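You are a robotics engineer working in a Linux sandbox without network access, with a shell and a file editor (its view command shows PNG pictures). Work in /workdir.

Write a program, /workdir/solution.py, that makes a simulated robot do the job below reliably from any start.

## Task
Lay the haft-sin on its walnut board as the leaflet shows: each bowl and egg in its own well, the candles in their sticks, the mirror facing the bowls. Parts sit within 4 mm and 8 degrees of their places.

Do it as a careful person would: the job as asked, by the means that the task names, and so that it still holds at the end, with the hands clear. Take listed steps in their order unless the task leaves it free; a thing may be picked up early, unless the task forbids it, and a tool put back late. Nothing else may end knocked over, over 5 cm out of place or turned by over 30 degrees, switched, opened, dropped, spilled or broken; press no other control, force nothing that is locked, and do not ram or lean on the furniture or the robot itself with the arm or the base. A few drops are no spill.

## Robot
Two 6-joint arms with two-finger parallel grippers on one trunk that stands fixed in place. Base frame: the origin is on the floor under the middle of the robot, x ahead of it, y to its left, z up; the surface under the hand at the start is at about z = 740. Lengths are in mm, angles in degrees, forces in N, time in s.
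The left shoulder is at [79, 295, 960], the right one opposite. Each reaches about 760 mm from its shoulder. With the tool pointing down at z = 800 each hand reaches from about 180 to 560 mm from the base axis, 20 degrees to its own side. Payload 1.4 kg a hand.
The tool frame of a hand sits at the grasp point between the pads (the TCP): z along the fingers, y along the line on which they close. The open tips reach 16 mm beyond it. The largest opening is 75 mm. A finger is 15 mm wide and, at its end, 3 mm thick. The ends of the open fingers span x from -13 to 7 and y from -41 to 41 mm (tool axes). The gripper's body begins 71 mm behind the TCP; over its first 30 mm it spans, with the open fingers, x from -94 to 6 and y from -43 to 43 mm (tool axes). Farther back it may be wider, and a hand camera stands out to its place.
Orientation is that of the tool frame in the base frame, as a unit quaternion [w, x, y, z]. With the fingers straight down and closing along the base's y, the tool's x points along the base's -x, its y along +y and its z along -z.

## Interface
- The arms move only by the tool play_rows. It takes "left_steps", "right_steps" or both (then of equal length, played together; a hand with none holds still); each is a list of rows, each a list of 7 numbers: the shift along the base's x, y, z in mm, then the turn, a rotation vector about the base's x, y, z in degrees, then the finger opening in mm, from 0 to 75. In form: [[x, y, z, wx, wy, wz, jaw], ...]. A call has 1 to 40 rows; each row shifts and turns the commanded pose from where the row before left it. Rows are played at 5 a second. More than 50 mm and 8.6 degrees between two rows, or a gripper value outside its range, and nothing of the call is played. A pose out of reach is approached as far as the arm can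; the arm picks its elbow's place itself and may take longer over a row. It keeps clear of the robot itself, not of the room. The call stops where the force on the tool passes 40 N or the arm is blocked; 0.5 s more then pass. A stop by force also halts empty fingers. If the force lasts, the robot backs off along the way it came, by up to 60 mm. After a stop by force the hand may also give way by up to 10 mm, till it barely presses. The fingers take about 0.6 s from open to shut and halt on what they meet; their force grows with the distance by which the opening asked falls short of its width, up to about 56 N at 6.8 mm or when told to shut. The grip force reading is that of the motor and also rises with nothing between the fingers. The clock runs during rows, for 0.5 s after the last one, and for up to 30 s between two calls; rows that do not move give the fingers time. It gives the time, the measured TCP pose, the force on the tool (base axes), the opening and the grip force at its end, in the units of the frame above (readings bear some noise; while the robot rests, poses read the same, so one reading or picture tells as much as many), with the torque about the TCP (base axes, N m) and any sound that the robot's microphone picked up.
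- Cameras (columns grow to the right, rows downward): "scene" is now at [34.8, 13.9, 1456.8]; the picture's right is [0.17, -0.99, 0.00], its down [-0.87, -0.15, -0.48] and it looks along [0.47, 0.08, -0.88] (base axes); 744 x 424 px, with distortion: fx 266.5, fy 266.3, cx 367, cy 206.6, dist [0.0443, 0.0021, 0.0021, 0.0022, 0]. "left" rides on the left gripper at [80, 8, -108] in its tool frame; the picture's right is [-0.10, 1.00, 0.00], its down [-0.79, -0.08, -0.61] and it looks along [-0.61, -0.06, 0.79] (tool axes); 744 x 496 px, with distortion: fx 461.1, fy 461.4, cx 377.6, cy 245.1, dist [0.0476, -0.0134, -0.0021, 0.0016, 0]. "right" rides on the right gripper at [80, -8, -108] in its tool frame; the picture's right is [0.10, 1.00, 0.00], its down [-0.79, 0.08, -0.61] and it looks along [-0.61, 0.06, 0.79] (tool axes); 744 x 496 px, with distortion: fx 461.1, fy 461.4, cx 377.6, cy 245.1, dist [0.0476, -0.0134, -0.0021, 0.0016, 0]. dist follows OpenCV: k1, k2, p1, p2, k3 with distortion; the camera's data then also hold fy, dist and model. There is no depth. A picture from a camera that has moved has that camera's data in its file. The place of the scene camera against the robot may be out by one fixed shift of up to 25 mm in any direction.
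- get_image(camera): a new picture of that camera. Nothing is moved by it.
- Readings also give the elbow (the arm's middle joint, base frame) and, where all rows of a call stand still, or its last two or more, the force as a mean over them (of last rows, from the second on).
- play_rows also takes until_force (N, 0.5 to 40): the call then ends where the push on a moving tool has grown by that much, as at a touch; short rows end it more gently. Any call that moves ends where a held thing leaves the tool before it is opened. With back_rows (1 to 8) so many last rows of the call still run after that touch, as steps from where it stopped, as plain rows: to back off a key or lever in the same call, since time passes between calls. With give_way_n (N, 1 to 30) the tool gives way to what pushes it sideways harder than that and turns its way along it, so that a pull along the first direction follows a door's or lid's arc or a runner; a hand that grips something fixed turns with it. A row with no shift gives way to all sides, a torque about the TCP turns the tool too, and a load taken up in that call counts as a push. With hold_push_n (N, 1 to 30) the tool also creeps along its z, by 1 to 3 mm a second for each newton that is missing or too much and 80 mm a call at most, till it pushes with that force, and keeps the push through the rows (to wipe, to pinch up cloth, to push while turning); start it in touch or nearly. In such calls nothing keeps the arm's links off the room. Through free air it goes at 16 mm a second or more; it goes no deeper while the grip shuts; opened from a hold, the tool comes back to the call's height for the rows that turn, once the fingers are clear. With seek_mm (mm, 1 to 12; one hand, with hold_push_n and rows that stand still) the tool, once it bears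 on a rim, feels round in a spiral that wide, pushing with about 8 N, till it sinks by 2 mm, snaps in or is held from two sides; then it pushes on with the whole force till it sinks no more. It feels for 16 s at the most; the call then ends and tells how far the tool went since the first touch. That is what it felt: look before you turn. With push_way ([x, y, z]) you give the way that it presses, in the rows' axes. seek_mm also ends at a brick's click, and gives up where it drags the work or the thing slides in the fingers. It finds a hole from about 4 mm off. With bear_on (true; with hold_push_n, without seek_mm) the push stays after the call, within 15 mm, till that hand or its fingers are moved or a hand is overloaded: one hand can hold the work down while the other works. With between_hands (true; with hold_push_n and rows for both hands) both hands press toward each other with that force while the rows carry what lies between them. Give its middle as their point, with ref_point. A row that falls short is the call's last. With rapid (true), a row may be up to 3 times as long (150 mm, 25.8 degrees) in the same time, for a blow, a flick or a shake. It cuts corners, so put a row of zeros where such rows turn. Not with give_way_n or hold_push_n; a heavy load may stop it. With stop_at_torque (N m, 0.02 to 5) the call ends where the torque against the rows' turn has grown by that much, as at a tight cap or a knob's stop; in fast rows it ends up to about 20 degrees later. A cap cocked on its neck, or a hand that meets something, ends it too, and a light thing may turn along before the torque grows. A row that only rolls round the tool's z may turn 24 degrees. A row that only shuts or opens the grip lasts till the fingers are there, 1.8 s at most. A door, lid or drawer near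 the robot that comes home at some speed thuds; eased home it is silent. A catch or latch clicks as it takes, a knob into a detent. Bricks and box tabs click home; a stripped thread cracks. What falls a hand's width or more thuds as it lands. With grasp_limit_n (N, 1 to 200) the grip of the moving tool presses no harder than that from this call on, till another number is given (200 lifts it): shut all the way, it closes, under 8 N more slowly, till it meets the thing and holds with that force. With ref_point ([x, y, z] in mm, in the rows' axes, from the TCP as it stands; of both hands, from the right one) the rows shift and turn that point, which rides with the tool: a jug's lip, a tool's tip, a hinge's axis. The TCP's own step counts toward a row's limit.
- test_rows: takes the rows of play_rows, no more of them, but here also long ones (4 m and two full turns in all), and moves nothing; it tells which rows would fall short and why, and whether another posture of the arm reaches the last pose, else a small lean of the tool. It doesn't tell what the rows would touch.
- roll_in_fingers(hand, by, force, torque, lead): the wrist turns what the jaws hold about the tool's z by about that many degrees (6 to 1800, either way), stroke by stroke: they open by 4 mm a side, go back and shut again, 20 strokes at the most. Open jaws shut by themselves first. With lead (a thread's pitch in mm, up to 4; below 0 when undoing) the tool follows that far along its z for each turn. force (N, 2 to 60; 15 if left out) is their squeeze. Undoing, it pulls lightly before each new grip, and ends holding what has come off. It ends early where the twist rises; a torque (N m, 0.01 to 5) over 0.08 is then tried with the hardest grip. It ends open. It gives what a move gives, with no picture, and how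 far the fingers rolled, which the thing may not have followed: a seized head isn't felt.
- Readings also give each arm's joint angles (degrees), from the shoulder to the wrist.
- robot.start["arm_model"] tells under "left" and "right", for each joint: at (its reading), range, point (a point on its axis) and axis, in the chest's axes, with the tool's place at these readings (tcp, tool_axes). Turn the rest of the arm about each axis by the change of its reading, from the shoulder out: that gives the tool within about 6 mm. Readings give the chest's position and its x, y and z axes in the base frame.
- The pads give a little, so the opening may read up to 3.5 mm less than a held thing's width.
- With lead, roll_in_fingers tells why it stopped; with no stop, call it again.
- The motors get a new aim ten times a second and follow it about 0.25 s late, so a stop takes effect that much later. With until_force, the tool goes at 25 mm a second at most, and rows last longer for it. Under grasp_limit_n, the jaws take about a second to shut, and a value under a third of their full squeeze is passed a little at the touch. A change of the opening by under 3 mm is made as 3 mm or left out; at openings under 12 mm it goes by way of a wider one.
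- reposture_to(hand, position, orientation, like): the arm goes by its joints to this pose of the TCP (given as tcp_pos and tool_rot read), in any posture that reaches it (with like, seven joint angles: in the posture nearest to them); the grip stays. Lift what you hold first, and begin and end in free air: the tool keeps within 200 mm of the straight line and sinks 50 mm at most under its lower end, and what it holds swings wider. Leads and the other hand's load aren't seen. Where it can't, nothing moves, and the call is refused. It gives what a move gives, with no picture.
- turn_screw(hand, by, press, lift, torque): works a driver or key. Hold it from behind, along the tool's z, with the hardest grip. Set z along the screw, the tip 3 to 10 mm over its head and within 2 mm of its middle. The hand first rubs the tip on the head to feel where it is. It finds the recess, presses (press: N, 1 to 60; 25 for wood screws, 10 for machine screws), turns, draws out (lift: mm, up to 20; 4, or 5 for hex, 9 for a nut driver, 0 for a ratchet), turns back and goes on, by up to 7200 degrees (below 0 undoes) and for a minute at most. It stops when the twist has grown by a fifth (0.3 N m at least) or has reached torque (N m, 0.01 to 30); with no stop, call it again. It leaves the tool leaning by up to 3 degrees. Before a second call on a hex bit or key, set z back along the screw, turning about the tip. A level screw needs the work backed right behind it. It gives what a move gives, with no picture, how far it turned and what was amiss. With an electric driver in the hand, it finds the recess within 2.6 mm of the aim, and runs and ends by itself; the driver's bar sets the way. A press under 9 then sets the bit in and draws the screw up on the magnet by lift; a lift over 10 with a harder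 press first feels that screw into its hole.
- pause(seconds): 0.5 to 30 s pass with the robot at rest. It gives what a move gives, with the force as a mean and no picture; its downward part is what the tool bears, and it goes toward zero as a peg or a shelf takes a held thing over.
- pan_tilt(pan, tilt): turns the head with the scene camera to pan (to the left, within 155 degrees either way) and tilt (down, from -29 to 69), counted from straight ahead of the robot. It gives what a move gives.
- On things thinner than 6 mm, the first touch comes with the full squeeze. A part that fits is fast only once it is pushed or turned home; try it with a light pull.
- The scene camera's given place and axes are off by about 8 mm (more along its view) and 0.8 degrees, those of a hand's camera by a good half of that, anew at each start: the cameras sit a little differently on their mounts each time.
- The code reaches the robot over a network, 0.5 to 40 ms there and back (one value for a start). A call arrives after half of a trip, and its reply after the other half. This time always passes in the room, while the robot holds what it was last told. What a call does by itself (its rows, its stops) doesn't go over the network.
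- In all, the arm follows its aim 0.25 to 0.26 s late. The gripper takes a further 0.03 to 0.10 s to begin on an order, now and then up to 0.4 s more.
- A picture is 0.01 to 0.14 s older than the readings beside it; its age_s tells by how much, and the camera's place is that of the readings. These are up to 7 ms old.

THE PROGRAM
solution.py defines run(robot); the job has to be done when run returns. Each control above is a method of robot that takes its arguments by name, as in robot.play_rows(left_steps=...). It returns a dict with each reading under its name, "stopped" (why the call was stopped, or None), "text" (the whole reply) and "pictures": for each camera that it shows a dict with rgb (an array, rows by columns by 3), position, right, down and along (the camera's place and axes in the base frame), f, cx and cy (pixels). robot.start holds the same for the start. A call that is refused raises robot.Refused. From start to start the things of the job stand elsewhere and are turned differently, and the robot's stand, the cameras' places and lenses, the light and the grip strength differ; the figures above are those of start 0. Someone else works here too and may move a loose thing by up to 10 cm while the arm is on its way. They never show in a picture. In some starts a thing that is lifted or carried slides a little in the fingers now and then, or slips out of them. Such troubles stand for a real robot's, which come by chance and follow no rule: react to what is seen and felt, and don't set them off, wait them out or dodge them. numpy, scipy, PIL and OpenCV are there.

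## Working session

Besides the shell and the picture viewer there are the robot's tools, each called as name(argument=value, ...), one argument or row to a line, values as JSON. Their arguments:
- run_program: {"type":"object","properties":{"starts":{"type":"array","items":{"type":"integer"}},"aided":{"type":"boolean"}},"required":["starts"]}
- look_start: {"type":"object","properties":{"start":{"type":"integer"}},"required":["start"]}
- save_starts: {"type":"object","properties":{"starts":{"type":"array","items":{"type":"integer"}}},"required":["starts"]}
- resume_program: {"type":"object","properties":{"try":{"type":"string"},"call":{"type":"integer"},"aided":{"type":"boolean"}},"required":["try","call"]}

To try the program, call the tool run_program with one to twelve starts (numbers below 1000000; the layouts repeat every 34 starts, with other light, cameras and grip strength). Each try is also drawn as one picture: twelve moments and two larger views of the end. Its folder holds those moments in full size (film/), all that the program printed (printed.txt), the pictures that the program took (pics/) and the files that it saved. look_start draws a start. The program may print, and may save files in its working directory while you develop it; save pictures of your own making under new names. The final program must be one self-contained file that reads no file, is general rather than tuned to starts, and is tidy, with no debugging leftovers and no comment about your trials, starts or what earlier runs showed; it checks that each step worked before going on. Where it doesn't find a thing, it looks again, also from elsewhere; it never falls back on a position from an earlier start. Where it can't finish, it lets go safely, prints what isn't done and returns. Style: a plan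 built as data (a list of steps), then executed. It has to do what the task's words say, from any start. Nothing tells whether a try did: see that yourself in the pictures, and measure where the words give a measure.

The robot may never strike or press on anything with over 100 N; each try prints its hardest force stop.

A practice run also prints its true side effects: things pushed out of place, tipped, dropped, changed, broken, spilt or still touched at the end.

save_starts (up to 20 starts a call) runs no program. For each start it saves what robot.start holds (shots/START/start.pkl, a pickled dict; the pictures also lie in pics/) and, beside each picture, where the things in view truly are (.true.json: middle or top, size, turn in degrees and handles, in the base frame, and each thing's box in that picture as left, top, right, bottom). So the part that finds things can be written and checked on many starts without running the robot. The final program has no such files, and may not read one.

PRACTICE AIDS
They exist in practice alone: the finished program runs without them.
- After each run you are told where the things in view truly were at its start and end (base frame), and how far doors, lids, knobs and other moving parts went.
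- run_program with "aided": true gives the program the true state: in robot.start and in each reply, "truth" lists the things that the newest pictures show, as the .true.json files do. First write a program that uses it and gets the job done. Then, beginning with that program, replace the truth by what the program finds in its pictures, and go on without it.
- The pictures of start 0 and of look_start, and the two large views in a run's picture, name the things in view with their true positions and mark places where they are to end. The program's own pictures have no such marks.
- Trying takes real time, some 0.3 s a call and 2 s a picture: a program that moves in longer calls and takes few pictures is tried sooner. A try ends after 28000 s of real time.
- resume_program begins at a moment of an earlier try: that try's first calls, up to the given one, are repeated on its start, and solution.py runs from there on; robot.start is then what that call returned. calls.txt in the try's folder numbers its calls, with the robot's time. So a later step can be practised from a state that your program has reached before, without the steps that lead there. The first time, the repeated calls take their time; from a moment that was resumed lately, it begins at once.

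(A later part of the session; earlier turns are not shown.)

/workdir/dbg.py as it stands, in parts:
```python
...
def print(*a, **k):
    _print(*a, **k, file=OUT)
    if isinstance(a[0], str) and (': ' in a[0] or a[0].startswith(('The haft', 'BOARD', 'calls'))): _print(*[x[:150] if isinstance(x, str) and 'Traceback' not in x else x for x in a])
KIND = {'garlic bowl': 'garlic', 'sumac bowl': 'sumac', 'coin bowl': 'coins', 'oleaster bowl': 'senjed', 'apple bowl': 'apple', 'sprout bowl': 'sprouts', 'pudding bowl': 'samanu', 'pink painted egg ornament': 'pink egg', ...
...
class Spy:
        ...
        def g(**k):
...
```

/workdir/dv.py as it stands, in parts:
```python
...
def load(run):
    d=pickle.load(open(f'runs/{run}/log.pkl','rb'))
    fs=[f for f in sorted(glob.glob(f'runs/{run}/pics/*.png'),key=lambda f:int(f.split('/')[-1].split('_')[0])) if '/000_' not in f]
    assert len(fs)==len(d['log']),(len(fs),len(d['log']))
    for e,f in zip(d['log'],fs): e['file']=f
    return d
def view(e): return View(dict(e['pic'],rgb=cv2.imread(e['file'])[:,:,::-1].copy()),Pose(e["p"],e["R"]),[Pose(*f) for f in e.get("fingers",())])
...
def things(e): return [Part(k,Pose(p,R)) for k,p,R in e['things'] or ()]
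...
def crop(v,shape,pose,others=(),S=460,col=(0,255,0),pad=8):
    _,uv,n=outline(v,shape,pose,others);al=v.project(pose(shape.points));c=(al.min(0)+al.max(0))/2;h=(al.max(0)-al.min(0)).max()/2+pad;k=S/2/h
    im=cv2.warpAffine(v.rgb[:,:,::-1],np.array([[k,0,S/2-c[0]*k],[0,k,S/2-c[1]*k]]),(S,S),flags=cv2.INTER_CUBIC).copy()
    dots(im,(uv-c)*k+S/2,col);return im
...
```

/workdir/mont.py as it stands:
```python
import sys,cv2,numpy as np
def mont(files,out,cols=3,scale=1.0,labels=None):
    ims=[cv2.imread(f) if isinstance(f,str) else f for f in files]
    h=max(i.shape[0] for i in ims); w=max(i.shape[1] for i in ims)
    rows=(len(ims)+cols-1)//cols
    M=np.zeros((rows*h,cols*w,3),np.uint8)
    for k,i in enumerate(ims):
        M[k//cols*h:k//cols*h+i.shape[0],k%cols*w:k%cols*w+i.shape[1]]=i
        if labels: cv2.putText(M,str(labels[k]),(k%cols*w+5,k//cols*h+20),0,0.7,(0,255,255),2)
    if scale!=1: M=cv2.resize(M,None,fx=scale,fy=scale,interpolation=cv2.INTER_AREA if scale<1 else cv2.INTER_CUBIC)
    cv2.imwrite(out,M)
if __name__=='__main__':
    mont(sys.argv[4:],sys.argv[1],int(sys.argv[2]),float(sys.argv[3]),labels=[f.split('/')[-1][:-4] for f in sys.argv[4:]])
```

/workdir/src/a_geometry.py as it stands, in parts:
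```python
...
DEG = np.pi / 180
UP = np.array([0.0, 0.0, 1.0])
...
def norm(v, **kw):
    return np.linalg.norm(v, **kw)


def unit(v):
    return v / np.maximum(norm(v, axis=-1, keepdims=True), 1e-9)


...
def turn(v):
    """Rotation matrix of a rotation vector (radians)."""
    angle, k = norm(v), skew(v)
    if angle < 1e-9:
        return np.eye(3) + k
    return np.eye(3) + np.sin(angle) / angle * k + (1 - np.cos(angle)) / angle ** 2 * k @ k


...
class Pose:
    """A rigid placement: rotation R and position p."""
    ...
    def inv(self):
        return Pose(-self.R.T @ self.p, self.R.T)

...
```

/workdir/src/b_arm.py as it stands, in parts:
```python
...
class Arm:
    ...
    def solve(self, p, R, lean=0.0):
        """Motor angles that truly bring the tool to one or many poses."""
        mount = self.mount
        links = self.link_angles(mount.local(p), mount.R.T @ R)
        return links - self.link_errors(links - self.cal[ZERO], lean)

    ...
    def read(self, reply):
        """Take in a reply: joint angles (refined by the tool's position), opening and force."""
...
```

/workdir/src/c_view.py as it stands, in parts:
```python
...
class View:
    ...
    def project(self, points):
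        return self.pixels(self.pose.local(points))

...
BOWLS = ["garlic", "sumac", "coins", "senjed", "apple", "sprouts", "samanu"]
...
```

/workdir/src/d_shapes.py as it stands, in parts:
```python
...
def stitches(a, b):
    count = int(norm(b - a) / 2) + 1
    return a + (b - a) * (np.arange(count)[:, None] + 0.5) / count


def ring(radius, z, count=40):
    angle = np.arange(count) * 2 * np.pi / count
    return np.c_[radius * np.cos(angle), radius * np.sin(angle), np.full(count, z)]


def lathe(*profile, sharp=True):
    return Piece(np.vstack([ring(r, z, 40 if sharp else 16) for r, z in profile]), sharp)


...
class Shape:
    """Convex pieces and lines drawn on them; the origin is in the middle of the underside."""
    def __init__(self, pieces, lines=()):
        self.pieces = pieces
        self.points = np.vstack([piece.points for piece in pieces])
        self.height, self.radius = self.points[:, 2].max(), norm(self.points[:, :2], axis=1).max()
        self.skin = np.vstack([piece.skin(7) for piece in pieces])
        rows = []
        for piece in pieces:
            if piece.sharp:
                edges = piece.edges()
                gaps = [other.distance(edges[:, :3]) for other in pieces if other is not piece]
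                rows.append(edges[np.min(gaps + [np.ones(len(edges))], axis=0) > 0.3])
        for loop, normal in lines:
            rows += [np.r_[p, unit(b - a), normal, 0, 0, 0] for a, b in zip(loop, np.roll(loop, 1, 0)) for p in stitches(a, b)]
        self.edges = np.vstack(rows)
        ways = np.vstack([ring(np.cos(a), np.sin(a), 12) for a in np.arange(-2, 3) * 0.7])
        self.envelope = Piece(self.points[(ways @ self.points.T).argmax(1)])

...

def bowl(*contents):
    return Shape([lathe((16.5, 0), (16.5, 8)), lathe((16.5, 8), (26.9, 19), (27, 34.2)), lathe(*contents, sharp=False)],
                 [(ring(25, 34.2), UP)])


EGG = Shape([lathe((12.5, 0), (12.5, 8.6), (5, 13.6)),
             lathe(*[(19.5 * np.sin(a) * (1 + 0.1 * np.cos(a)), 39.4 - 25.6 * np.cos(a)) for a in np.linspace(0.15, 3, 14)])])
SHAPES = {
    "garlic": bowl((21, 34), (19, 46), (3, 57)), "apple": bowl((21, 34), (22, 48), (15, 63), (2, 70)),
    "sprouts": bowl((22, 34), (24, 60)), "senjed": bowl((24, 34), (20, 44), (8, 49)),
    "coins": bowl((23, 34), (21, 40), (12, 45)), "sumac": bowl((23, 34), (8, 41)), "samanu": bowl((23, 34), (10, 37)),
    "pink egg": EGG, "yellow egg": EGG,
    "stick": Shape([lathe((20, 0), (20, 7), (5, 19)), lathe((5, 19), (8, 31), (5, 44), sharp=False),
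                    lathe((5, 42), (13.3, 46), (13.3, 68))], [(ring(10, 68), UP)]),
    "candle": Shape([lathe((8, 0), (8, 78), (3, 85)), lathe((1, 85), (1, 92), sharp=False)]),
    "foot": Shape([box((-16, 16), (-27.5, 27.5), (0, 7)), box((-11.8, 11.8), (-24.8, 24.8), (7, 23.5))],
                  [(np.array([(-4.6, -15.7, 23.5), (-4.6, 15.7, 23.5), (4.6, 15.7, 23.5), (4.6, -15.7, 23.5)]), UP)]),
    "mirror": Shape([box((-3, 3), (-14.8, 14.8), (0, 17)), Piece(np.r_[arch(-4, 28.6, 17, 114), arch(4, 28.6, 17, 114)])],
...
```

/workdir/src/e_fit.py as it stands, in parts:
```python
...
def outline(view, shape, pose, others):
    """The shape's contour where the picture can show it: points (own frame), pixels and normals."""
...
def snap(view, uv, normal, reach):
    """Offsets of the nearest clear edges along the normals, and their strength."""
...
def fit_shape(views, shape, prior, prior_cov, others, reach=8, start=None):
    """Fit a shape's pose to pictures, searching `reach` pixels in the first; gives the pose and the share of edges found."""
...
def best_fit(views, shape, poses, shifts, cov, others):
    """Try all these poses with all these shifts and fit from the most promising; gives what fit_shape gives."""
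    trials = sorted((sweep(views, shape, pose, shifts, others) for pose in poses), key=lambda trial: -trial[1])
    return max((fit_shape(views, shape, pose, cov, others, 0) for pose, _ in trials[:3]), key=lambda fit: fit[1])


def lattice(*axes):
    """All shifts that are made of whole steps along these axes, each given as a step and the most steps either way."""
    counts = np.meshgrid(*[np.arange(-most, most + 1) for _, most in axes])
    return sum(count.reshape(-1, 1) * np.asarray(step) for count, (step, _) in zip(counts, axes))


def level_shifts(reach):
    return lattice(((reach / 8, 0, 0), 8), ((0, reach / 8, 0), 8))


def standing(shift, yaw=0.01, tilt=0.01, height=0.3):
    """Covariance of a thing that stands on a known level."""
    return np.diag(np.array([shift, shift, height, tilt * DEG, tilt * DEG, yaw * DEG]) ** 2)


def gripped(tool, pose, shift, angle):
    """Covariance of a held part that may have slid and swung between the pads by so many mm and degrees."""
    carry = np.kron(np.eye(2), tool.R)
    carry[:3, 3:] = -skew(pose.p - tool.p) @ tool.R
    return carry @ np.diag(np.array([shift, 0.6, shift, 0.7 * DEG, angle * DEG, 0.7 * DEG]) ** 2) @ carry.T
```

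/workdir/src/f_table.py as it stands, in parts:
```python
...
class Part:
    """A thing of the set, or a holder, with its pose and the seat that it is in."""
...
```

View /workdir/v/m.png

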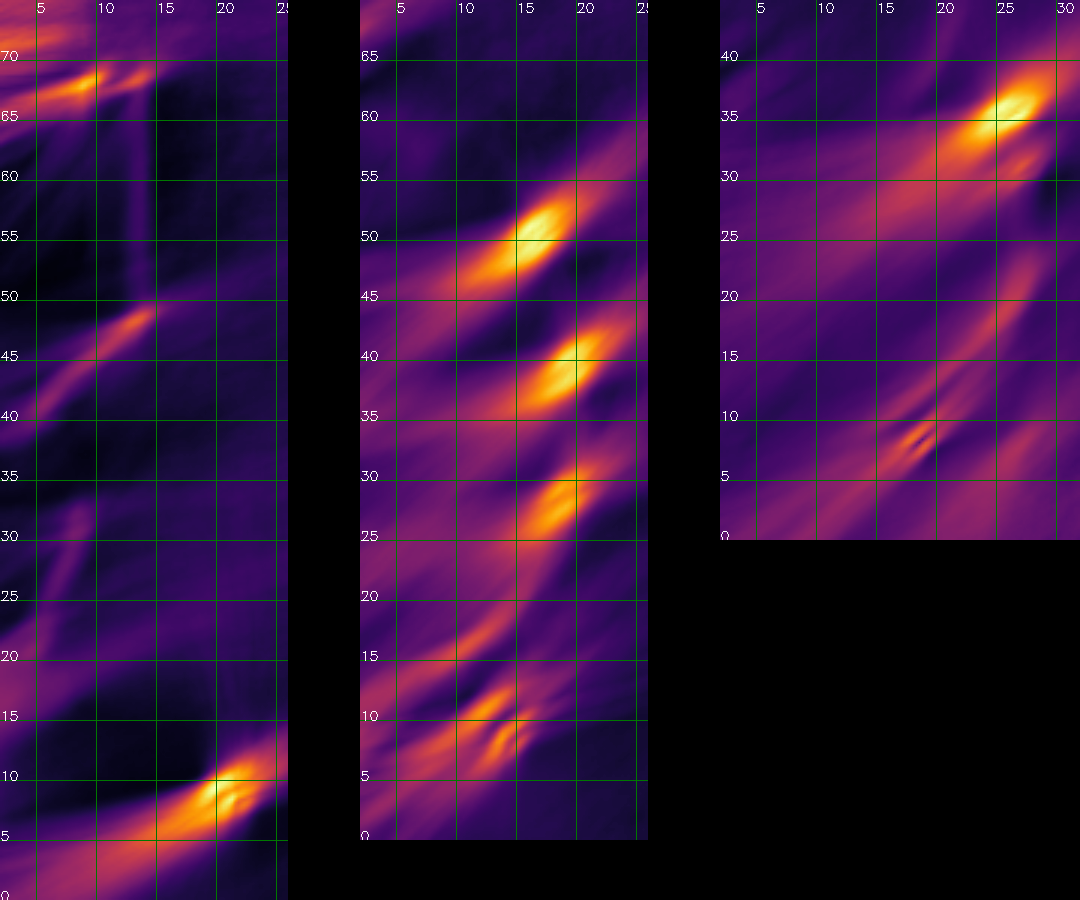

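```bash
cd /workdir; export OMP_NUM_THREADS=1; cp -r src src_bak2; python3 - <<'E'
import re
p='src/d_shapes.py';s=open(p).read()
s=s.replace('''        for loop, normal in lines:
            rows += [np.r_[p, unit(b - a), normal, 0, 0, 0] for a, b in zip(loop, np.roll(loop, 1, 0)) for p in stitches(a, b)]
''','''        for loop, normals in lines:
            sides = zip(loop, np.roll(loop, 1, 0), np.broadcast_to(normals, loop.shape))
            rows += [np.r_[p, unit(b - a), normal, 0, 0, 0] for a, b, normal in sides for p in stitches(a, b)]
''')
s=s.replace('''def lathe(*profile''','''def band(radius, z, slope):
    """A circle drawn on a round surface whose normal rises by `slope` degrees."""
    return ring(radius, z), ring(np.cos(slope * DEG), np.sin(slope * DEG))


def lathe(*profile''')
a=s.index('def bowl(*contents)');b=s.index('    "candle": Shape')
s=s[:a]+'''def bowl(*contents):
    return Shape([lathe((16.5, 0), (16.5, 8)), lathe((16.5, 8), (26.9, 19), (27, 35.2)), lathe(*contents, sharp=False)],
                 [band(25.2, 35.5, 90)])


EGG = Shape([lathe((12.5, 0), (12.5, 10.8), (7, 14)),
             lathe(*[(19.5 * np.sin(a) * (1 + 0.1 * np.cos(a)), 39.4 - 25.6 * np.cos(a)) for a in np.linspace(0.15, 3, 14)])],
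            [band(*circle) for circle in ((12.5, 10.8, 15), (18.1, 27.5, -25), (18.5, 29, -22), (19.5, 38.3, -3), (19.5, 40, 3),
                                          (17.3, 49.2, 22), (16.7, 50.8, 25))])
SHAPES = {
    "garlic": bowl((21, 35), (19, 46), (3, 57)), "apple": bowl((21, 35), (22, 48), (15, 63), (2, 70)),
    "sprouts": bowl((22, 35), (24, 60)), "senjed": bowl((24, 35), (20, 44), (8, 49)),
    "coins": bowl((23, 35), (21, 40), (12, 45)), "sumac": bowl((23, 35), (8, 41)), "samanu": bowl((23, 35), (10, 37)),
    "pink egg": EGG, "yellow egg": EGG,
    "stick": Shape([lathe((20, 0), (20, 9.3), (5, 19)), lathe((5, 19), (8.3, 31), (5, 42), sharp=False),
                    lathe((5, 42), (13.2, 48), (13.2, 68))], [band(8.9, 68, 90), band(20, 9.3, 25)]),
'''+s[b:]
open(p,'w').write(s)
E
cat > resid.py <<'E'
from dv import *
from collections import defaultdict
def samples(kinds,runs,per=8):
    for run in runs:
        L=load(run)['log'];n=0
        for i,e in enumerate(L):
            if not e['things'] or e['cam']=='scene': continue
            T=things(e);tag=e['tag']
            if tag.startswith('aim') and e['load'] is not None and T[e['load']].kind in kinds and not L[i+1]['tag'].startswith('aim'):
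                t=T[e['load']];yield 'held',run,i,e,t,[u for u in T if u is not t],gripped(Pose(*e['tool']),t.pose,2,3)
            elif tag.startswith('carry_out') and e['tracked']:
                t=min(T,key=lambda u:norm(u.pose([0,0,30])-Pose(*e['tool'])([0,0,70])))
                if t.kind in kinds and abs(t.pose.p[2]-762)>1: yield 'seat',run,i,e,t,[u for u in T if u is not t],standing(.5,1 if t.kind in('foot','mirror') else .01,.2 if t.kind not in ('candle','mirror') else 2,.1 if t.kind not in ('candle','mirror') else 2)
if __name__=='__main__':
    runs=['018_start%d'%s for s in (107,108,115,120,126,102,104)]
    for name in sys.argv[1:]:
        kinds={'egg':['pink egg','yellow egg'],'bowl':BOWLS}.get(name,[name]);C=defaultdict(list);sh=defaultdict(list);ims=[];seen=Counter()
        for mode,run,i,e,t,others,cov in samples(kinds,runs):
            seen[run,mode]+=1
            if seen[run,mode]>4: continue
            v=view(e);others=others+[Part('board',Pose(*e['board']))]
            pose,s=fit_shape([v],t.shape,t.pose,cov,others,10 if mode=='held' else 0);sh[mode].append(np.r_[s,(pose-t.pose)[2]])
            if seen[run,mode]==1 and len(ims)<8: ims.append(crop(v,t.shape,pose,others,380))
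            P,uv,n=outline(v,t.shape,pose,others);off,st=snap(v,uv,n,3)
            rad=unit(P*[1,1,0]);jr=((v.project(pose(P+.1*rad))-uv)*n).sum(1)*10;jz=((v.project(pose(P+.1*UP))-uv)*n).sum(1)*10
            for p,o,s_,a,b in zip(P,off,st,jr,jz): C[round(p[2]*2)/2 if (np.abs(P[:,2]-p[2])<.05).sum()>4 else int(p[2]//6*6)+3.01,round(np.hypot(*p[:2])) if (np.abs(P[:,2]-p[2])<.05).sum()>4 else 0].append((o,s_,a,b))
        print(name,{m:(len(x),np.mean(x,0),np.std(x,0)) for m,x in sh.items()})
        for k in sorted(C):
            A=np.array(C[k]);g=A[A[:,1]>4]
            if len(g)<60: continue
            J=g[:,2:];x=np.zeros(2)
            for _ in range(8): w=1/(1+((g[:,0]-J@x)/.7)**2);x=np.linalg.solve((J.T*w)@J+np.eye(2)*.02*len(g),(J.T*w)@g[:,0])
            print('  z,r',k,'n',len(A),'found %.2f'%(len(g)/len(A)),'in %.2f'%(np.abs(g[:,0])<1.1).mean(),'dr,dz',x)
        mont(ims,f'v/r_{name}.png',4)
E
time python3 resid.py stick egg bowl candle; python3 mont.py v/m.png 1 1 v/r_stick.png v/r_egg.png
```

```text
stick {'held': (23, array([ 0.7 , -0.64]), array([0.09, 1.08])), 'seat': (13, array([0.73, 0.05]), array([0.05, 0.05]))}
  z,r (0.0, 20) n 788 found 0.65 in 0.49 dr,dz [-0.29 -0.11]
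  z,r (3.01, 0) n 138 found 0.95 in 0.84 dr,dz [-0.09  0.  ]
  z,r (9.01, 0) n 189 found 0.96 in 0.85 dr,dz [-0.08 -0.06]
  z,r (9.5, 20) n 1794 found 0.93 in 0.89 dr,dz [-0.04 -0.06]
  z,r (15.01, 0) n 121 found 0.88 in 0.37 dr,dz [-0.13 -0.2 ]
  z,r (45.01, 0) n 313 found 0.90 in 0.65 dr,dz [ 0.11 -0.15]
  z,r (48.0, 13) n 539 found 0.96 in 0.93 dr,dz [0.13 0.11]
  z,r (51.01, 0) n 102 found 0.96 in 0.91 dr,dz [0.22 0.19]
  z,r (57.01, 0) n 108 found 1.00 in 0.97 dr,dz [ 0.21 -0.  ]
  z,r (63.01, 0) n 81 found 1.00 in 0.91 dr,dz [ 0.21 -0.  ]
  z,r (68.0, 9) n 908 found 0.99 in 0.50 dr,dz [0.53 0.15]
  z,r (68.0, 13) n 1979 found 0.99 in 0.83 dr,dz [0.19 0.09]
egg {'held': (24, array([ 0.57, -0.3 ]), array([0.13, 1.41])), 'seat': (17, array([ 0.64, -0.01]), array([0.11, 0.02]))}
  z,r (0.0, 12) n 508 found 0.75 in 0.72 dr,dz [0.06 0.34]
  z,r (3.01, 0) n 161 found 0.94 in 0.68 dr,dz [-0.04 -0.  ]
  z,r (9.01, 0) n 202 found 0.99 in 0.74 dr,dz [-0.06 -0.21]
  z,r (11.0, 12) n 798 found 0.79 in 0.74 dr,dz [0.16 0.2 ]
  z,r (18.0, 12) n 145 found 0.66 in 0.46 dr,dz [0.37 0.19]
  z,r (21.009999999999998, 0) n 273 found 0.88 in 0.56 dr,dz [-0.22 -0.42]
  z,r (21.5, 15) n 479 found 0.96 in 0.53 dr,dz [-0.11 -0.08]
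  z,r (26.0, 18) n 240 found 0.97 in 0.70 dr,dz [0.13 0.08]
  z,r (27.009999999999998, 0) n 252 found 0.98 in 0.62 dr,dz [0.36 0.52]
  z,r (27.5, 18) n 631 found 0.97 in 0.64 dr,dz [-0.3  -0.31]
  z,r (29.0, 18) n 695 found 0.99 in 0.54 dr,dz [0.36 0.13]
  z,r (31.0, 19) n 68 found 0.91 in 0.74 dr,dz [ 0.19 -0.13]
  z,r (33.01, 0) n 202 found 0.96 in 0.69 dr,dz [ 0.16 -0.23]
  z,r (38.5, 19) n 1130 found 0.80 in 0.57 dr,dz [ 0.13 -0.02]
  z,r (39.01, 0) n 146 found 1.00 in 0.68 dr,dz [-0.18  0.24]
  z,r (40.0, 19) n 1164 found 0.98 in 0.82 dr,dz [ 0.07 -0.05]
  z,r (45.01, 0) n 215 found 0.98 in 0.76 dr,dz [-0.13  0.17]
  z,r (49.0, 17) n 1426 found 0.69 in 0.58 dr,dz [-0.04  0.34]
  z,r (51.0, 17) n 1426 found 0.97 in 0.78 dr,dz [-0.06  0.11]
  z,r (51.01, 0) n 386 found 0.96 in 0.64 dr,dz [ 0.02 -0.21]
  z,r (57.0, 13) n 132 found 0.95 in 0.39 dr,dz [-0.09 -0.4 ]
  z,r (57.01, 0) n 368 found 0.94 in 0.63 dr,dz [-0.08 -0.07]
  z,r (61.0, 10) n 137 found 0.96 in 0.47 dr,dz [-0.16 -0.07]
  z,r (63.01, 0) n 409 found 0.93 in 0.67 dr,dz [-0.18  0.06]
  z,r (63.5, 6) n 195 found 0.96 in 0.74 dr,dz [ 0.11 -0.17]
  z,r (64.5, 2) n 74 found 0.86 in 0.89 dr,dz [ 0.35 -0.17]
bowl {'held': (28, array([ 0.67, -1.31]), array([0.09, 0.62])), 'seat': (28, array([ 0.7 , -0.02]), array([0.09, 0.04]))}
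  z,r (0.0, 16) n 922 found 1.00 in 0.96 dr,dz [0.11 0.07]
  z,r (3.01, 0) n 137 found 0.99 in 0.83 dr,dz [ 0.07 -0.  ]
  z,r (9.01, 0) n 206 found 0.72 in 0.20 dr,dz [-0.01  0.33]
  z,r (15.01, 0) n 246 found 0.97 in 0.57 dr,dz [-0.04  0.04]
  z,r (19.0, 27) n 1428 found 0.92 in 0.29 dr,dz [-0.54  0.01]
  z,r (21.009999999999998, 0) n 254 found 0.95 in 0.59 dr,dz [-0.2  -0.15]
  z,r (27.009999999999998, 0) n 168 found 0.99 in 0.68 dr,dz [-0.19  0.  ]
  z,r (33.01, 0) n 147 found 0.98 in 0.83 dr,dz [-0.13  0.  ]
  z,r (35.0, 27) n 4205 found 0.99 in 0.82 dr,dz [-0.04 -0.02]
  z,r (35.5, 25) n 2786 found 0.90 in 0.71 dr,dz [-0.13 -0.18]
candle {'held': (14, array([0.96, 0.17]), array([0.03, 0.3 ])), 'seat': (8, array([ 0.99, -1.13]), array([0.01, 0.72]))}
  z,r (0.0, 8) n 223 found 1.00 in 0.86 dr,dz [-0.19 -0.18]
  z,r (3.01, 0) n 81 found 1.00 in 1.00 dr,dz [0.02 0.09]
  z,r (9.01, 0) n 83 found 1.00 in 0.98 dr,dz [ 0.01 -0.  ]
  z,r (15.01, 0) n 88 found 1.00 in 0.97 dr,dz [-0. -0.]
  z,r (21.009999999999998, 0) n 132 found 1.00 in 0.94 dr,dz [-0.01  0.  ]
  z,r (27.009999999999998, 0) n 125 found 1.00 in 1.00 dr,dz [-0.04  0.  ]
  z,r (33.01, 0) n 108 found 1.00 in 0.98 dr,dz [-0.05  0.  ]
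  z,r (39.01, 0) n 91 found 1.00 in 1.00 dr,dz [-0.04  0.  ]
  z,r (45.01, 0) n 60 found 1.00 in 1.00 dr,dz [-0.06  0.  ]
  z,r (51.01, 0) n 60 found 1.00 in 0.98 dr,dz [-0.04  0.  ]
  z,r (81.01, 0) n 141 found 1.00 in 0.99 dr,dz [-0.09  0.1 ]
  z,r (85.0, 3) n 180 found 1.00 in 0.97 dr,dz [-0.08  0.03]
real	0m14.302s
user	0m12.722s
sys	0m1.091s
```

View /workdir/v/m.png

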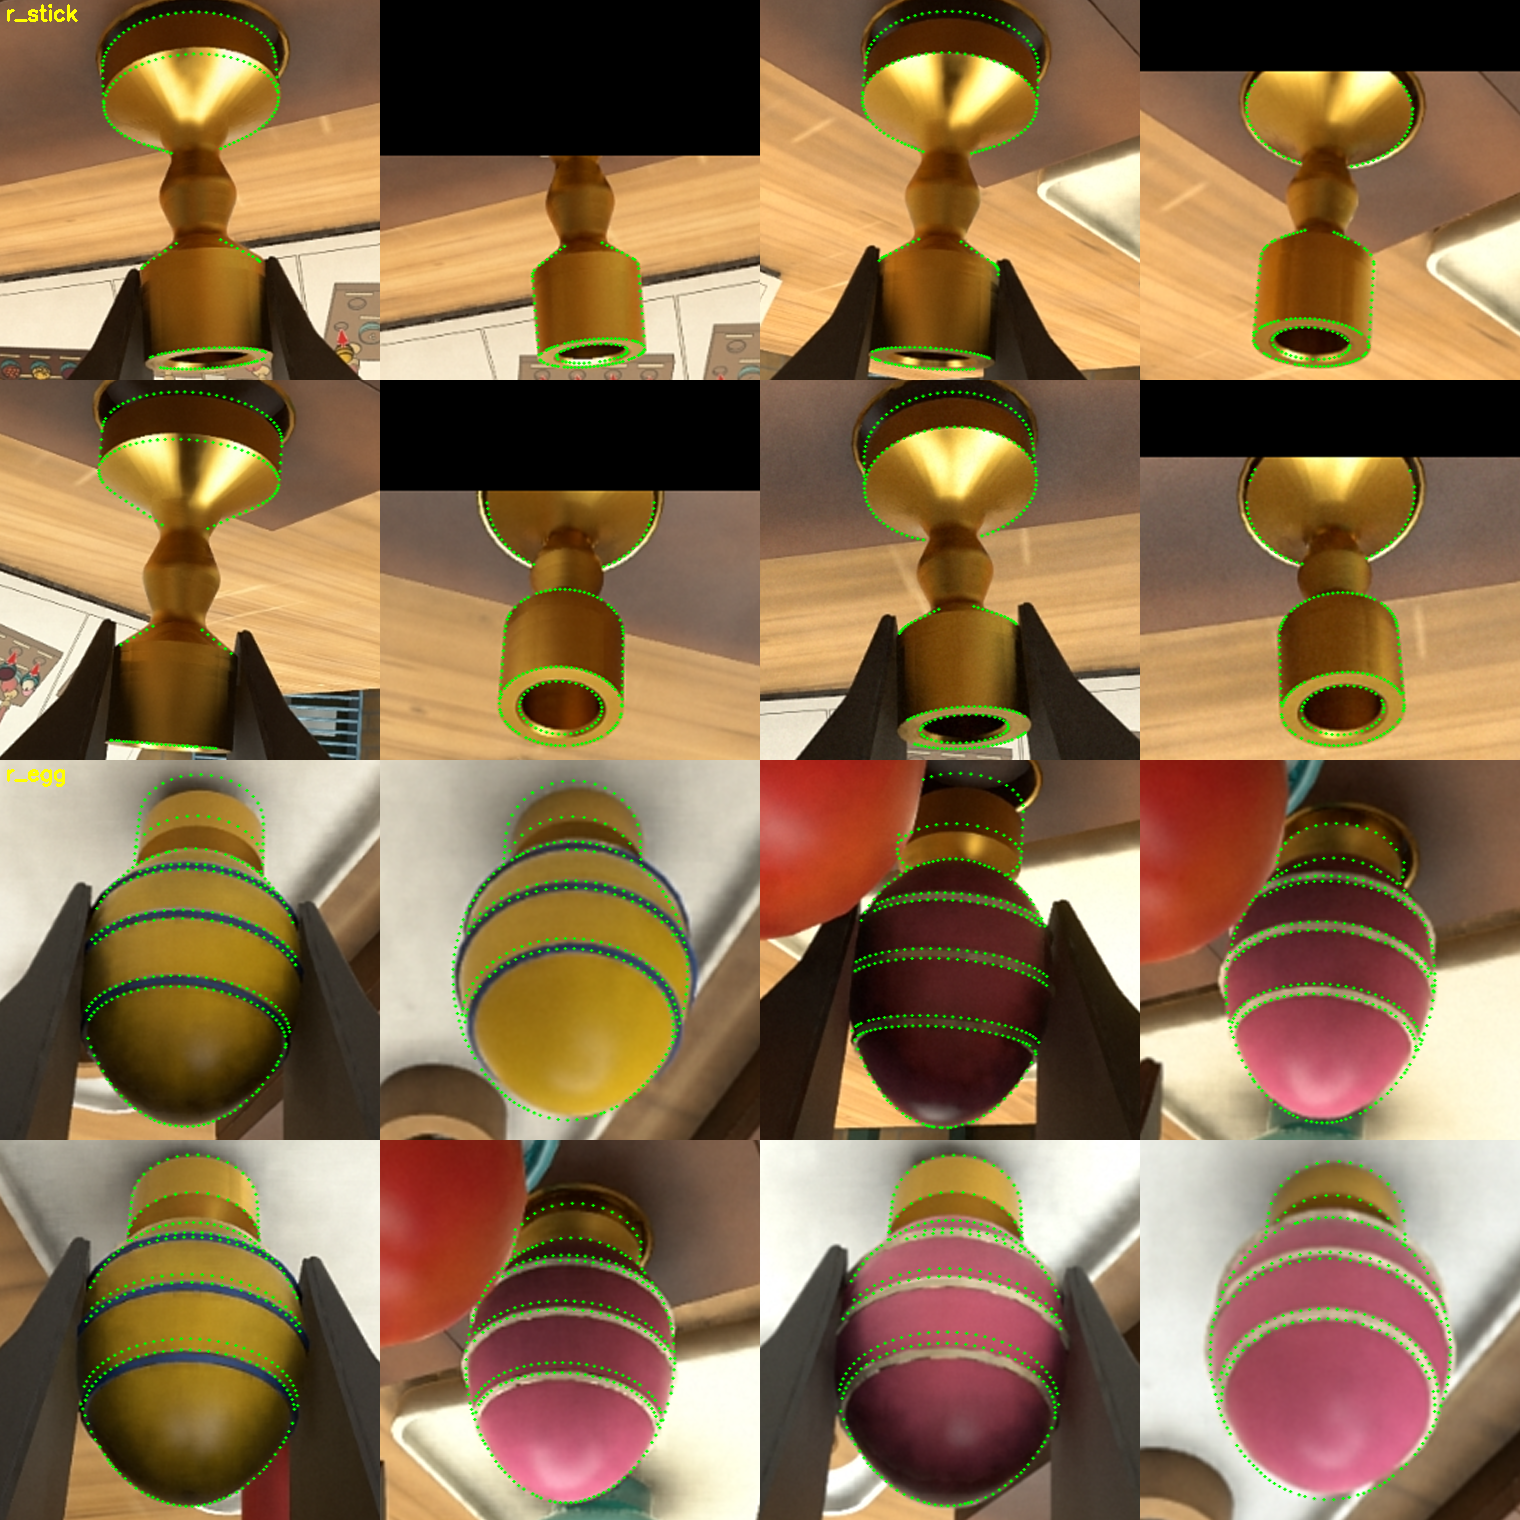

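```bash
cd /workdir; export OMP_NUM_THREADS=1; python3 - <<'E'
p='src/d_shapes.py';s=open(p).read()
a=s.index('EGG = Shape');b=s.index('SHAPES = {')
s=s[:a]+'''EGG = Shape([lathe((12.5, 0), (12.5, 11), (8, 14)),
             lathe(*[(19.1 * np.sin(a) * (1 + 0.12 * np.cos(a)), 37.8 - 25.5 * np.cos(a)) for a in np.linspace(0.15, 3, 14)])],
            [band(*circle) for circle in ((12.5, 11, 15), (18.5, 27.4, -20), (18.9, 29, -15), (19.2, 38.3, 3), (19.1, 39.9, 8),
                                          (16.4, 49.2, 26), (15.7, 50.7, 30))])
'''+s[b:]
s=s.replace('lathe((5, 42), (13.2, 48), (13.2, 68))], [band(8.9, 68, 90)','lathe((5, 42), (13.35, 48), (13.35, 68))], [band(8.7, 68, 90)').replace('(20, 9.3), (5, 19))','(20, 9.2), (5, 18))').replace('band(20, 9.3, 25)','band(20, 9.2, 25)')
open(p,'w').write(s)
p='resid.py';s=open(p).read()
s=s.replace("pose,s=fit_shape([v],t.shape,t.pose,cov,others,10 if mode=='held' else 0)","pose,s=multi(v,t,cov,others,mode,e)")
s=s.replace("if __name__","""def multi(v,t,cov,others,mode,e):
    if mode=='seat': return best_fit([v],t.shape,[t.pose],level_shifts(2.5),cov,others)
    tool=Pose(*e['tool']);side=tool.R[:,1];across=unit(np.cross(side,t.pose([0,0,t.shape.height/2])-v.pose.p));hold=tool.inv()@t.pose
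    sw=[tool@Pose(R=turn(np.array([0,a,0])*DEG))@hold for a in np.arange(-10,11,2.)]
    return best_fit([v],t.shape,sw,lattice((.4*across,8),(1.5*np.cross(side,across),3),(.4*side,3)),cov,others)
if __name__""")
open(p,'w').write(s)
E
time python3 resid.py egg; python3 resid.py stick bowl foot mirror | grep -v "z,r"; python3 mont.py v/m.png 1 1 v/r_egg.png v/r_bowl.png
```

```text
egg {'held': (24, array([0.83, 1.81]), array([0.03, 0.96])), 'seat': (17, array([0.66, 0.01]), array([0.15, 0.03]))}
  z,r (0.0, 12) n 521 found 0.93 in 0.35 dr,dz [-0.12  0.76]
  z,r (3.01, 0) n 165 found 0.95 in 0.73 dr,dz [-0.2  0. ]
  z,r (9.01, 0) n 192 found 1.00 in 0.76 dr,dz [-0.16  0.39]
  z,r (11.0, 12) n 744 found 0.98 in 0.88 dr,dz [-0.01 -0.02]
  z,r (15.01, 0) n 75 found 0.97 in 0.90 dr,dz [-0.26 -0.43]
  z,r (16.5, 12) n 149 found 0.95 in 0.94 dr,dz [-0.41 -0.41]
  z,r (20.0, 15) n 504 found 0.99 in 0.79 dr,dz [-0.23 -0.54]
  z,r (21.009999999999998, 0) n 295 found 1.00 in 0.81 dr,dz [-0.26 -0.45]
  z,r (24.5, 17) n 230 found 0.97 in 0.67 dr,dz [0.39 0.58]
  z,r (27.009999999999998, 0) n 320 found 0.98 in 0.74 dr,dz [-0.01  0.04]
  z,r (27.5, 18) n 747 found 0.99 in 0.89 dr,dz [0.34 0.06]
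  z,r (29.0, 19) n 860 found 0.99 in 0.87 dr,dz [-0.19  0.06]
  z,r (29.5, 19) n 74 found 0.92 in 0.57 dr,dz [ 0.2 -0. ]
  z,r (33.01, 0) n 154 found 0.99 in 0.65 dr,dz [0.08 0.06]
  z,r (38.5, 19) n 1188 found 1.00 in 0.86 dr,dz [0.27 0.2 ]
  z,r (39.01, 0) n 180 found 0.99 in 0.62 dr,dz [0.3 0.1]
  z,r (40.0, 19) n 1205 found 0.98 in 0.89 dr,dz [0.04 0.12]
  z,r (45.01, 0) n 260 found 0.93 in 0.60 dr,dz [ 0.18 -0.14]
  z,r (49.0, 16) n 1433 found 0.99 in 0.75 dr,dz [0.09 0.09]
  z,r (50.5, 16) n 1456 found 0.94 in 0.83 dr,dz [ 0.2  -0.01]
  z,r (51.01, 0) n 412 found 0.95 in 0.54 dr,dz [0.21 0.18]
  z,r (57.01, 0) n 507 found 0.96 in 0.66 dr,dz [ 0.25 -0.1 ]
  z,r (59.0, 9) n 117 found 0.92 in 0.49 dr,dz [ 0.24 -0.01]
  z,r (61.5, 6) n 177 found 0.97 in 0.73 dr,dz [ 0.09 -0.06]
  z,r (63.0, 2) n 64 found 1.00 in 0.95 dr,dz [ 0.4  -0.11]
  z,r (63.01, 0) n 236 found 0.99 in 0.81 dr,dz [ 0.24 -0.07]
stick {'held': (23, array([ 0.71, -0.25]), array([0.06, 1.14])), 'seat': (13, array([0.79, 0.05]), array([0.05, 0.03]))}
bowl {'held': (28, array([ 0.7 , -1.68]), array([0.08, 1.08])), 'seat': (28, array([ 0.73, -0.03]), array([0.06, 0.04]))}
foot {'held': (12, array([ 0.9 , -0.31]), array([0.03, 0.45])), 'seat': (7, array([0.97, 0.05]), array([0.03, 0.02]))}
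mirror {'held': (10, array([0.83, 0.04]), array([0.04, 0.14]))}
real	0m10.314s
user	0m9.578s
sys	0m0.518s
```

View /workdir/v/m.png

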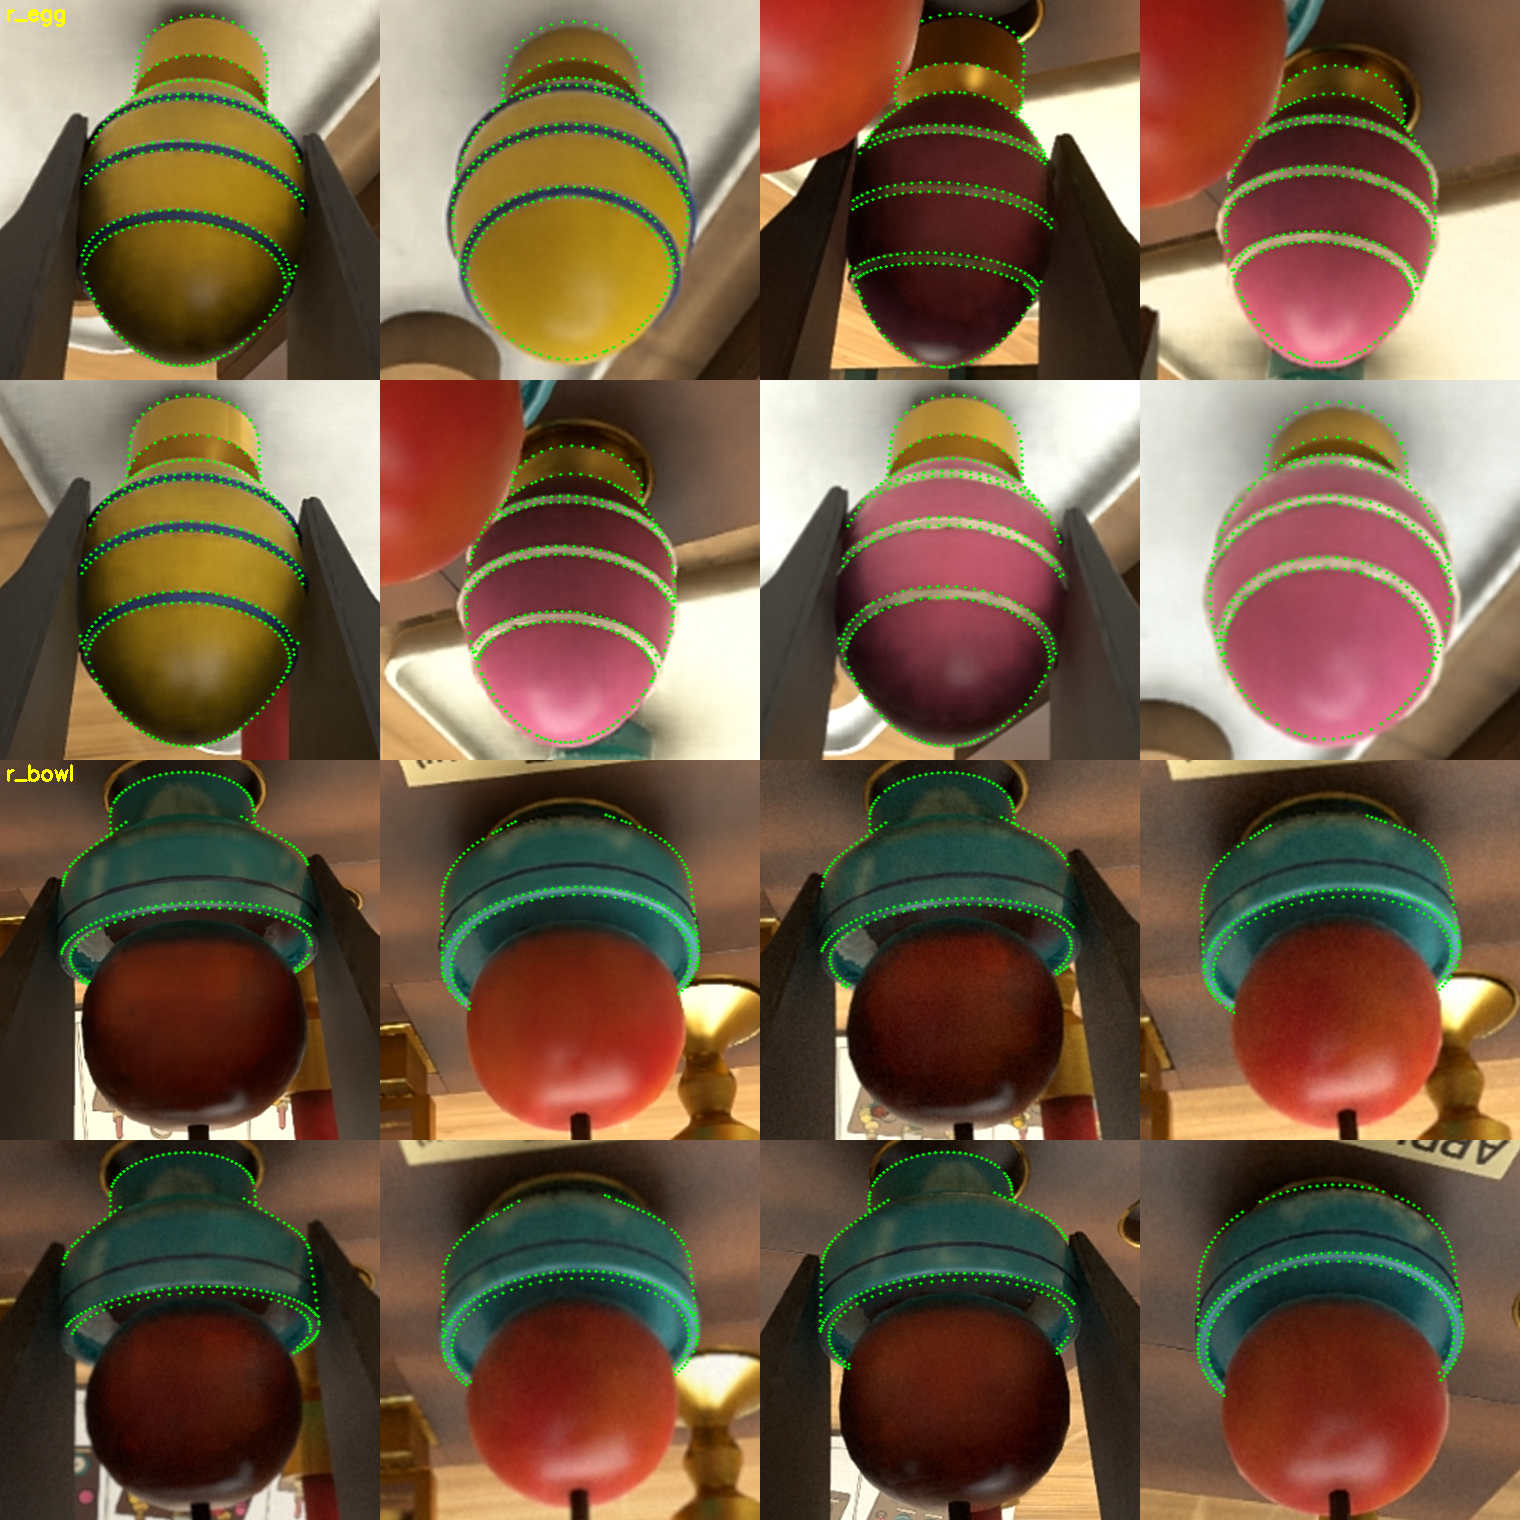

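```bash
cd /workdir; export OMP_NUM_THREADS=1; python3 - <<'E'
p='src/d_shapes.py';s=open(p).read()
a=s.index('EGG = Shape');b=s.index('SHAPES = {')
s=s[:a]+'''EGG = Shape([lathe((11.5, 0), (12.4, 1), (12.4, 11), (8, 14)),
             lathe(*[(19.3 * np.sin(a) * (1 + 0.1 * np.cos(a)), 37.7 - 25.6 * np.cos(a)) for a in np.linspace(0.15, 3, 14)])],
            [band(*circle) for circle in ((12.4, 11, 15), (18.8, 27.4, -20), (18.9, 29, -15), (19.5, 38.4, 3), (19.3, 40, 8),
                                          (16.6, 49.3, 26), (16, 50.7, 30))])
'''+s[b:]
open(p,'w').write(s)
E
cat > bias.py <<'E'
from resid import *
runs=['018_start%d'%s for s in (107,108,115,120,126,102,104)]
def zb(name):
    kinds={'egg':['pink egg','yellow egg'],'bowl':BOWLS}.get(name,[name]);R=[]
    for mode,run,i,e,t,others,cov in samples(kinds,runs):
        if mode!='held' or not e['tracked']: continue
        tr=[u for u in e['truth'] if KIND.get(u['name'])==t.kind]
        if not tr: continue
        u=min(tr,key=lambda u:norm(u['centre']-t.pose.p));v=view(e);others=others+[Part('board',Pose(*e['board']))]
        pose,s=multi(v,t,cov,others,mode,e);h=u['size'][2]/2
        R.append([pose([0,0,h])[2]-u['centre'][2],t.pose([0,0,h])[2]-u['centre'][2],pose.tilt/DEG-u['tilt'],t.pose.tilt/DEG-u['tilt'],s])
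    R=np.array(R);print(name,len(R),'dz new,old, dtilt new,old, share: mean',np.median(R,0),'sd',R.std(0))
if __name__=='__main__':
    for n in sys.argv[1:]: zb(n)
E
python3 bias.py egg stick bowl foot mirror candle
```

```text
egg 20 dz new,old, dtilt new,old, share: mean [ 0.84 -0.46  0.18 -0.27  0.91] sd [0.55 1.12 0.86 3.32 0.02]
stick 46 dz new,old, dtilt new,old, share: mean [ 0.55  0.44 -0.39 -0.71  0.74] sd [0.74 1.32 1.34 1.72 0.06]
bowl 57 dz new,old, dtilt new,old, share: mean [-0.72  1.1   0.25 -0.35  0.73] sd [1.33 0.93 0.96 0.77 0.07]
foot 12 dz new,old, dtilt new,old, share: mean [-0.29  0.02 -0.19 -0.25  0.91] sd [0.36 0.55 1.06 0.58 0.03]
mirror 3 dz new,old, dtilt new,old, share: mean [-0.04 -0.31 -0.01 -0.21  0.82] sd [0.23 0.11 0.21 0.25 0.02]
candle 8 dz new,old, dtilt new,old, share: mean [ 0.36 -0.22  3.7   0.54  0.97] sd [0.44 0.46 1.67 0.42 0.09]
```

```bash
cd /workdir; export OMP_NUM_THREADS=1; cat > bopt.py <<'E'
from resid import *
runs=['018_start%d'%s for s in (107,108,115,120,126,102,104)]
S=[]
for mode,run,i,e,t,others,cov in samples(BOWLS,runs):
    if not e['tracked']: continue
    tr=[u for u in e['truth'] if KIND.get(u['name'])==t.kind]
    if tr: S.append((mode,e,t,others+[Part('board',Pose(*e['board']))],cov,tr[0]))
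S=[(m,e,t,o,c,u,view(e)) for m,e,t,o,c,u in S[::3]];print(len(S))
def ev(x,dark=False):
    sh=[];dz=[];dt=[]
    cache={}
    for m,e,t,o,cov,u,v in S:
        if t.kind not in cache:
            cache[t.kind]=Shape([lathe((x[0],0),(x[0],x[1])),lathe((x[0],x[1]),(x[2],x[3]),(x[4],x[5]),(x[6],x[7])),t.shape.pieces[2]],[band(x[8],x[9],90)]+([band(27,dark,0)] if dark else []))
        p,s=fit_shape([v],cache[t.kind],t.pose,cov,o,6 if m=='held' else 0);sh.append(s)
        if m=='held': dz.append(p([0,0,u['size'][2]/2])[2]-u['centre'][2])
    return np.mean(sh),np.median(dz),np.std(dz)
x=np.array([16.5,8,23.5,15,26.5,20,27,34.8,25.2,35]);best=ev(x);print(x,best)
for step in (.6,.3):
    for k in range(len(x)):
        for d in (step,-step):
            moved=False
            while True:
                y=x.copy();y[k]+=d*(1.6 if k in(1,3,5) else .7 if k in(0,6) else 1);r=ev(y)
                if r[0]>best[0]+.001: x,best,moved=y,r,True
                else: break
            if moved: break
    print(x,best,flush=True)
for d in (30.3,30.8,31.3): print(d,ev(x,d))
E
time python3 bopt.py
```

```text
35
[16.5  8.  23.5 15.  26.5 20.  27.  34.8 25.2 35. ] (np.float64(0.7883368978298763), np.float64(0.703079564505174), np.float64(0.5431477170492732))
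[16.92  6.08 23.5  15.   26.5  20.   27.   34.8  25.2  34.4 ] (np.float64(0.8165785421483203), np.float64(0.7609415814173417), np.float64(0.6523282343605808))
[16.29  6.56 23.2  15.   26.5  20.   27.   34.8  25.2  34.4 ] (np.float64(0.8535495353440289), np.float64(0.8622933611393364), np.float64(0.7067828648429592))
30.3 (np.float64(0.8462977858379654), np.float64(0.8354137944984359), np.float64(0.49625159161472937))
30.8 (np.float64(0.8555872872529807), np.float64(0.6627970050225258), np.float64(0.5500221622056612))
31.3 (np.float64(0.7692799722731127), np.float64(0.8051731252961645), np.float64(0.7392073494772544))
real	1m9.050s
user	1m6.669s
sys	0m0.801s
```

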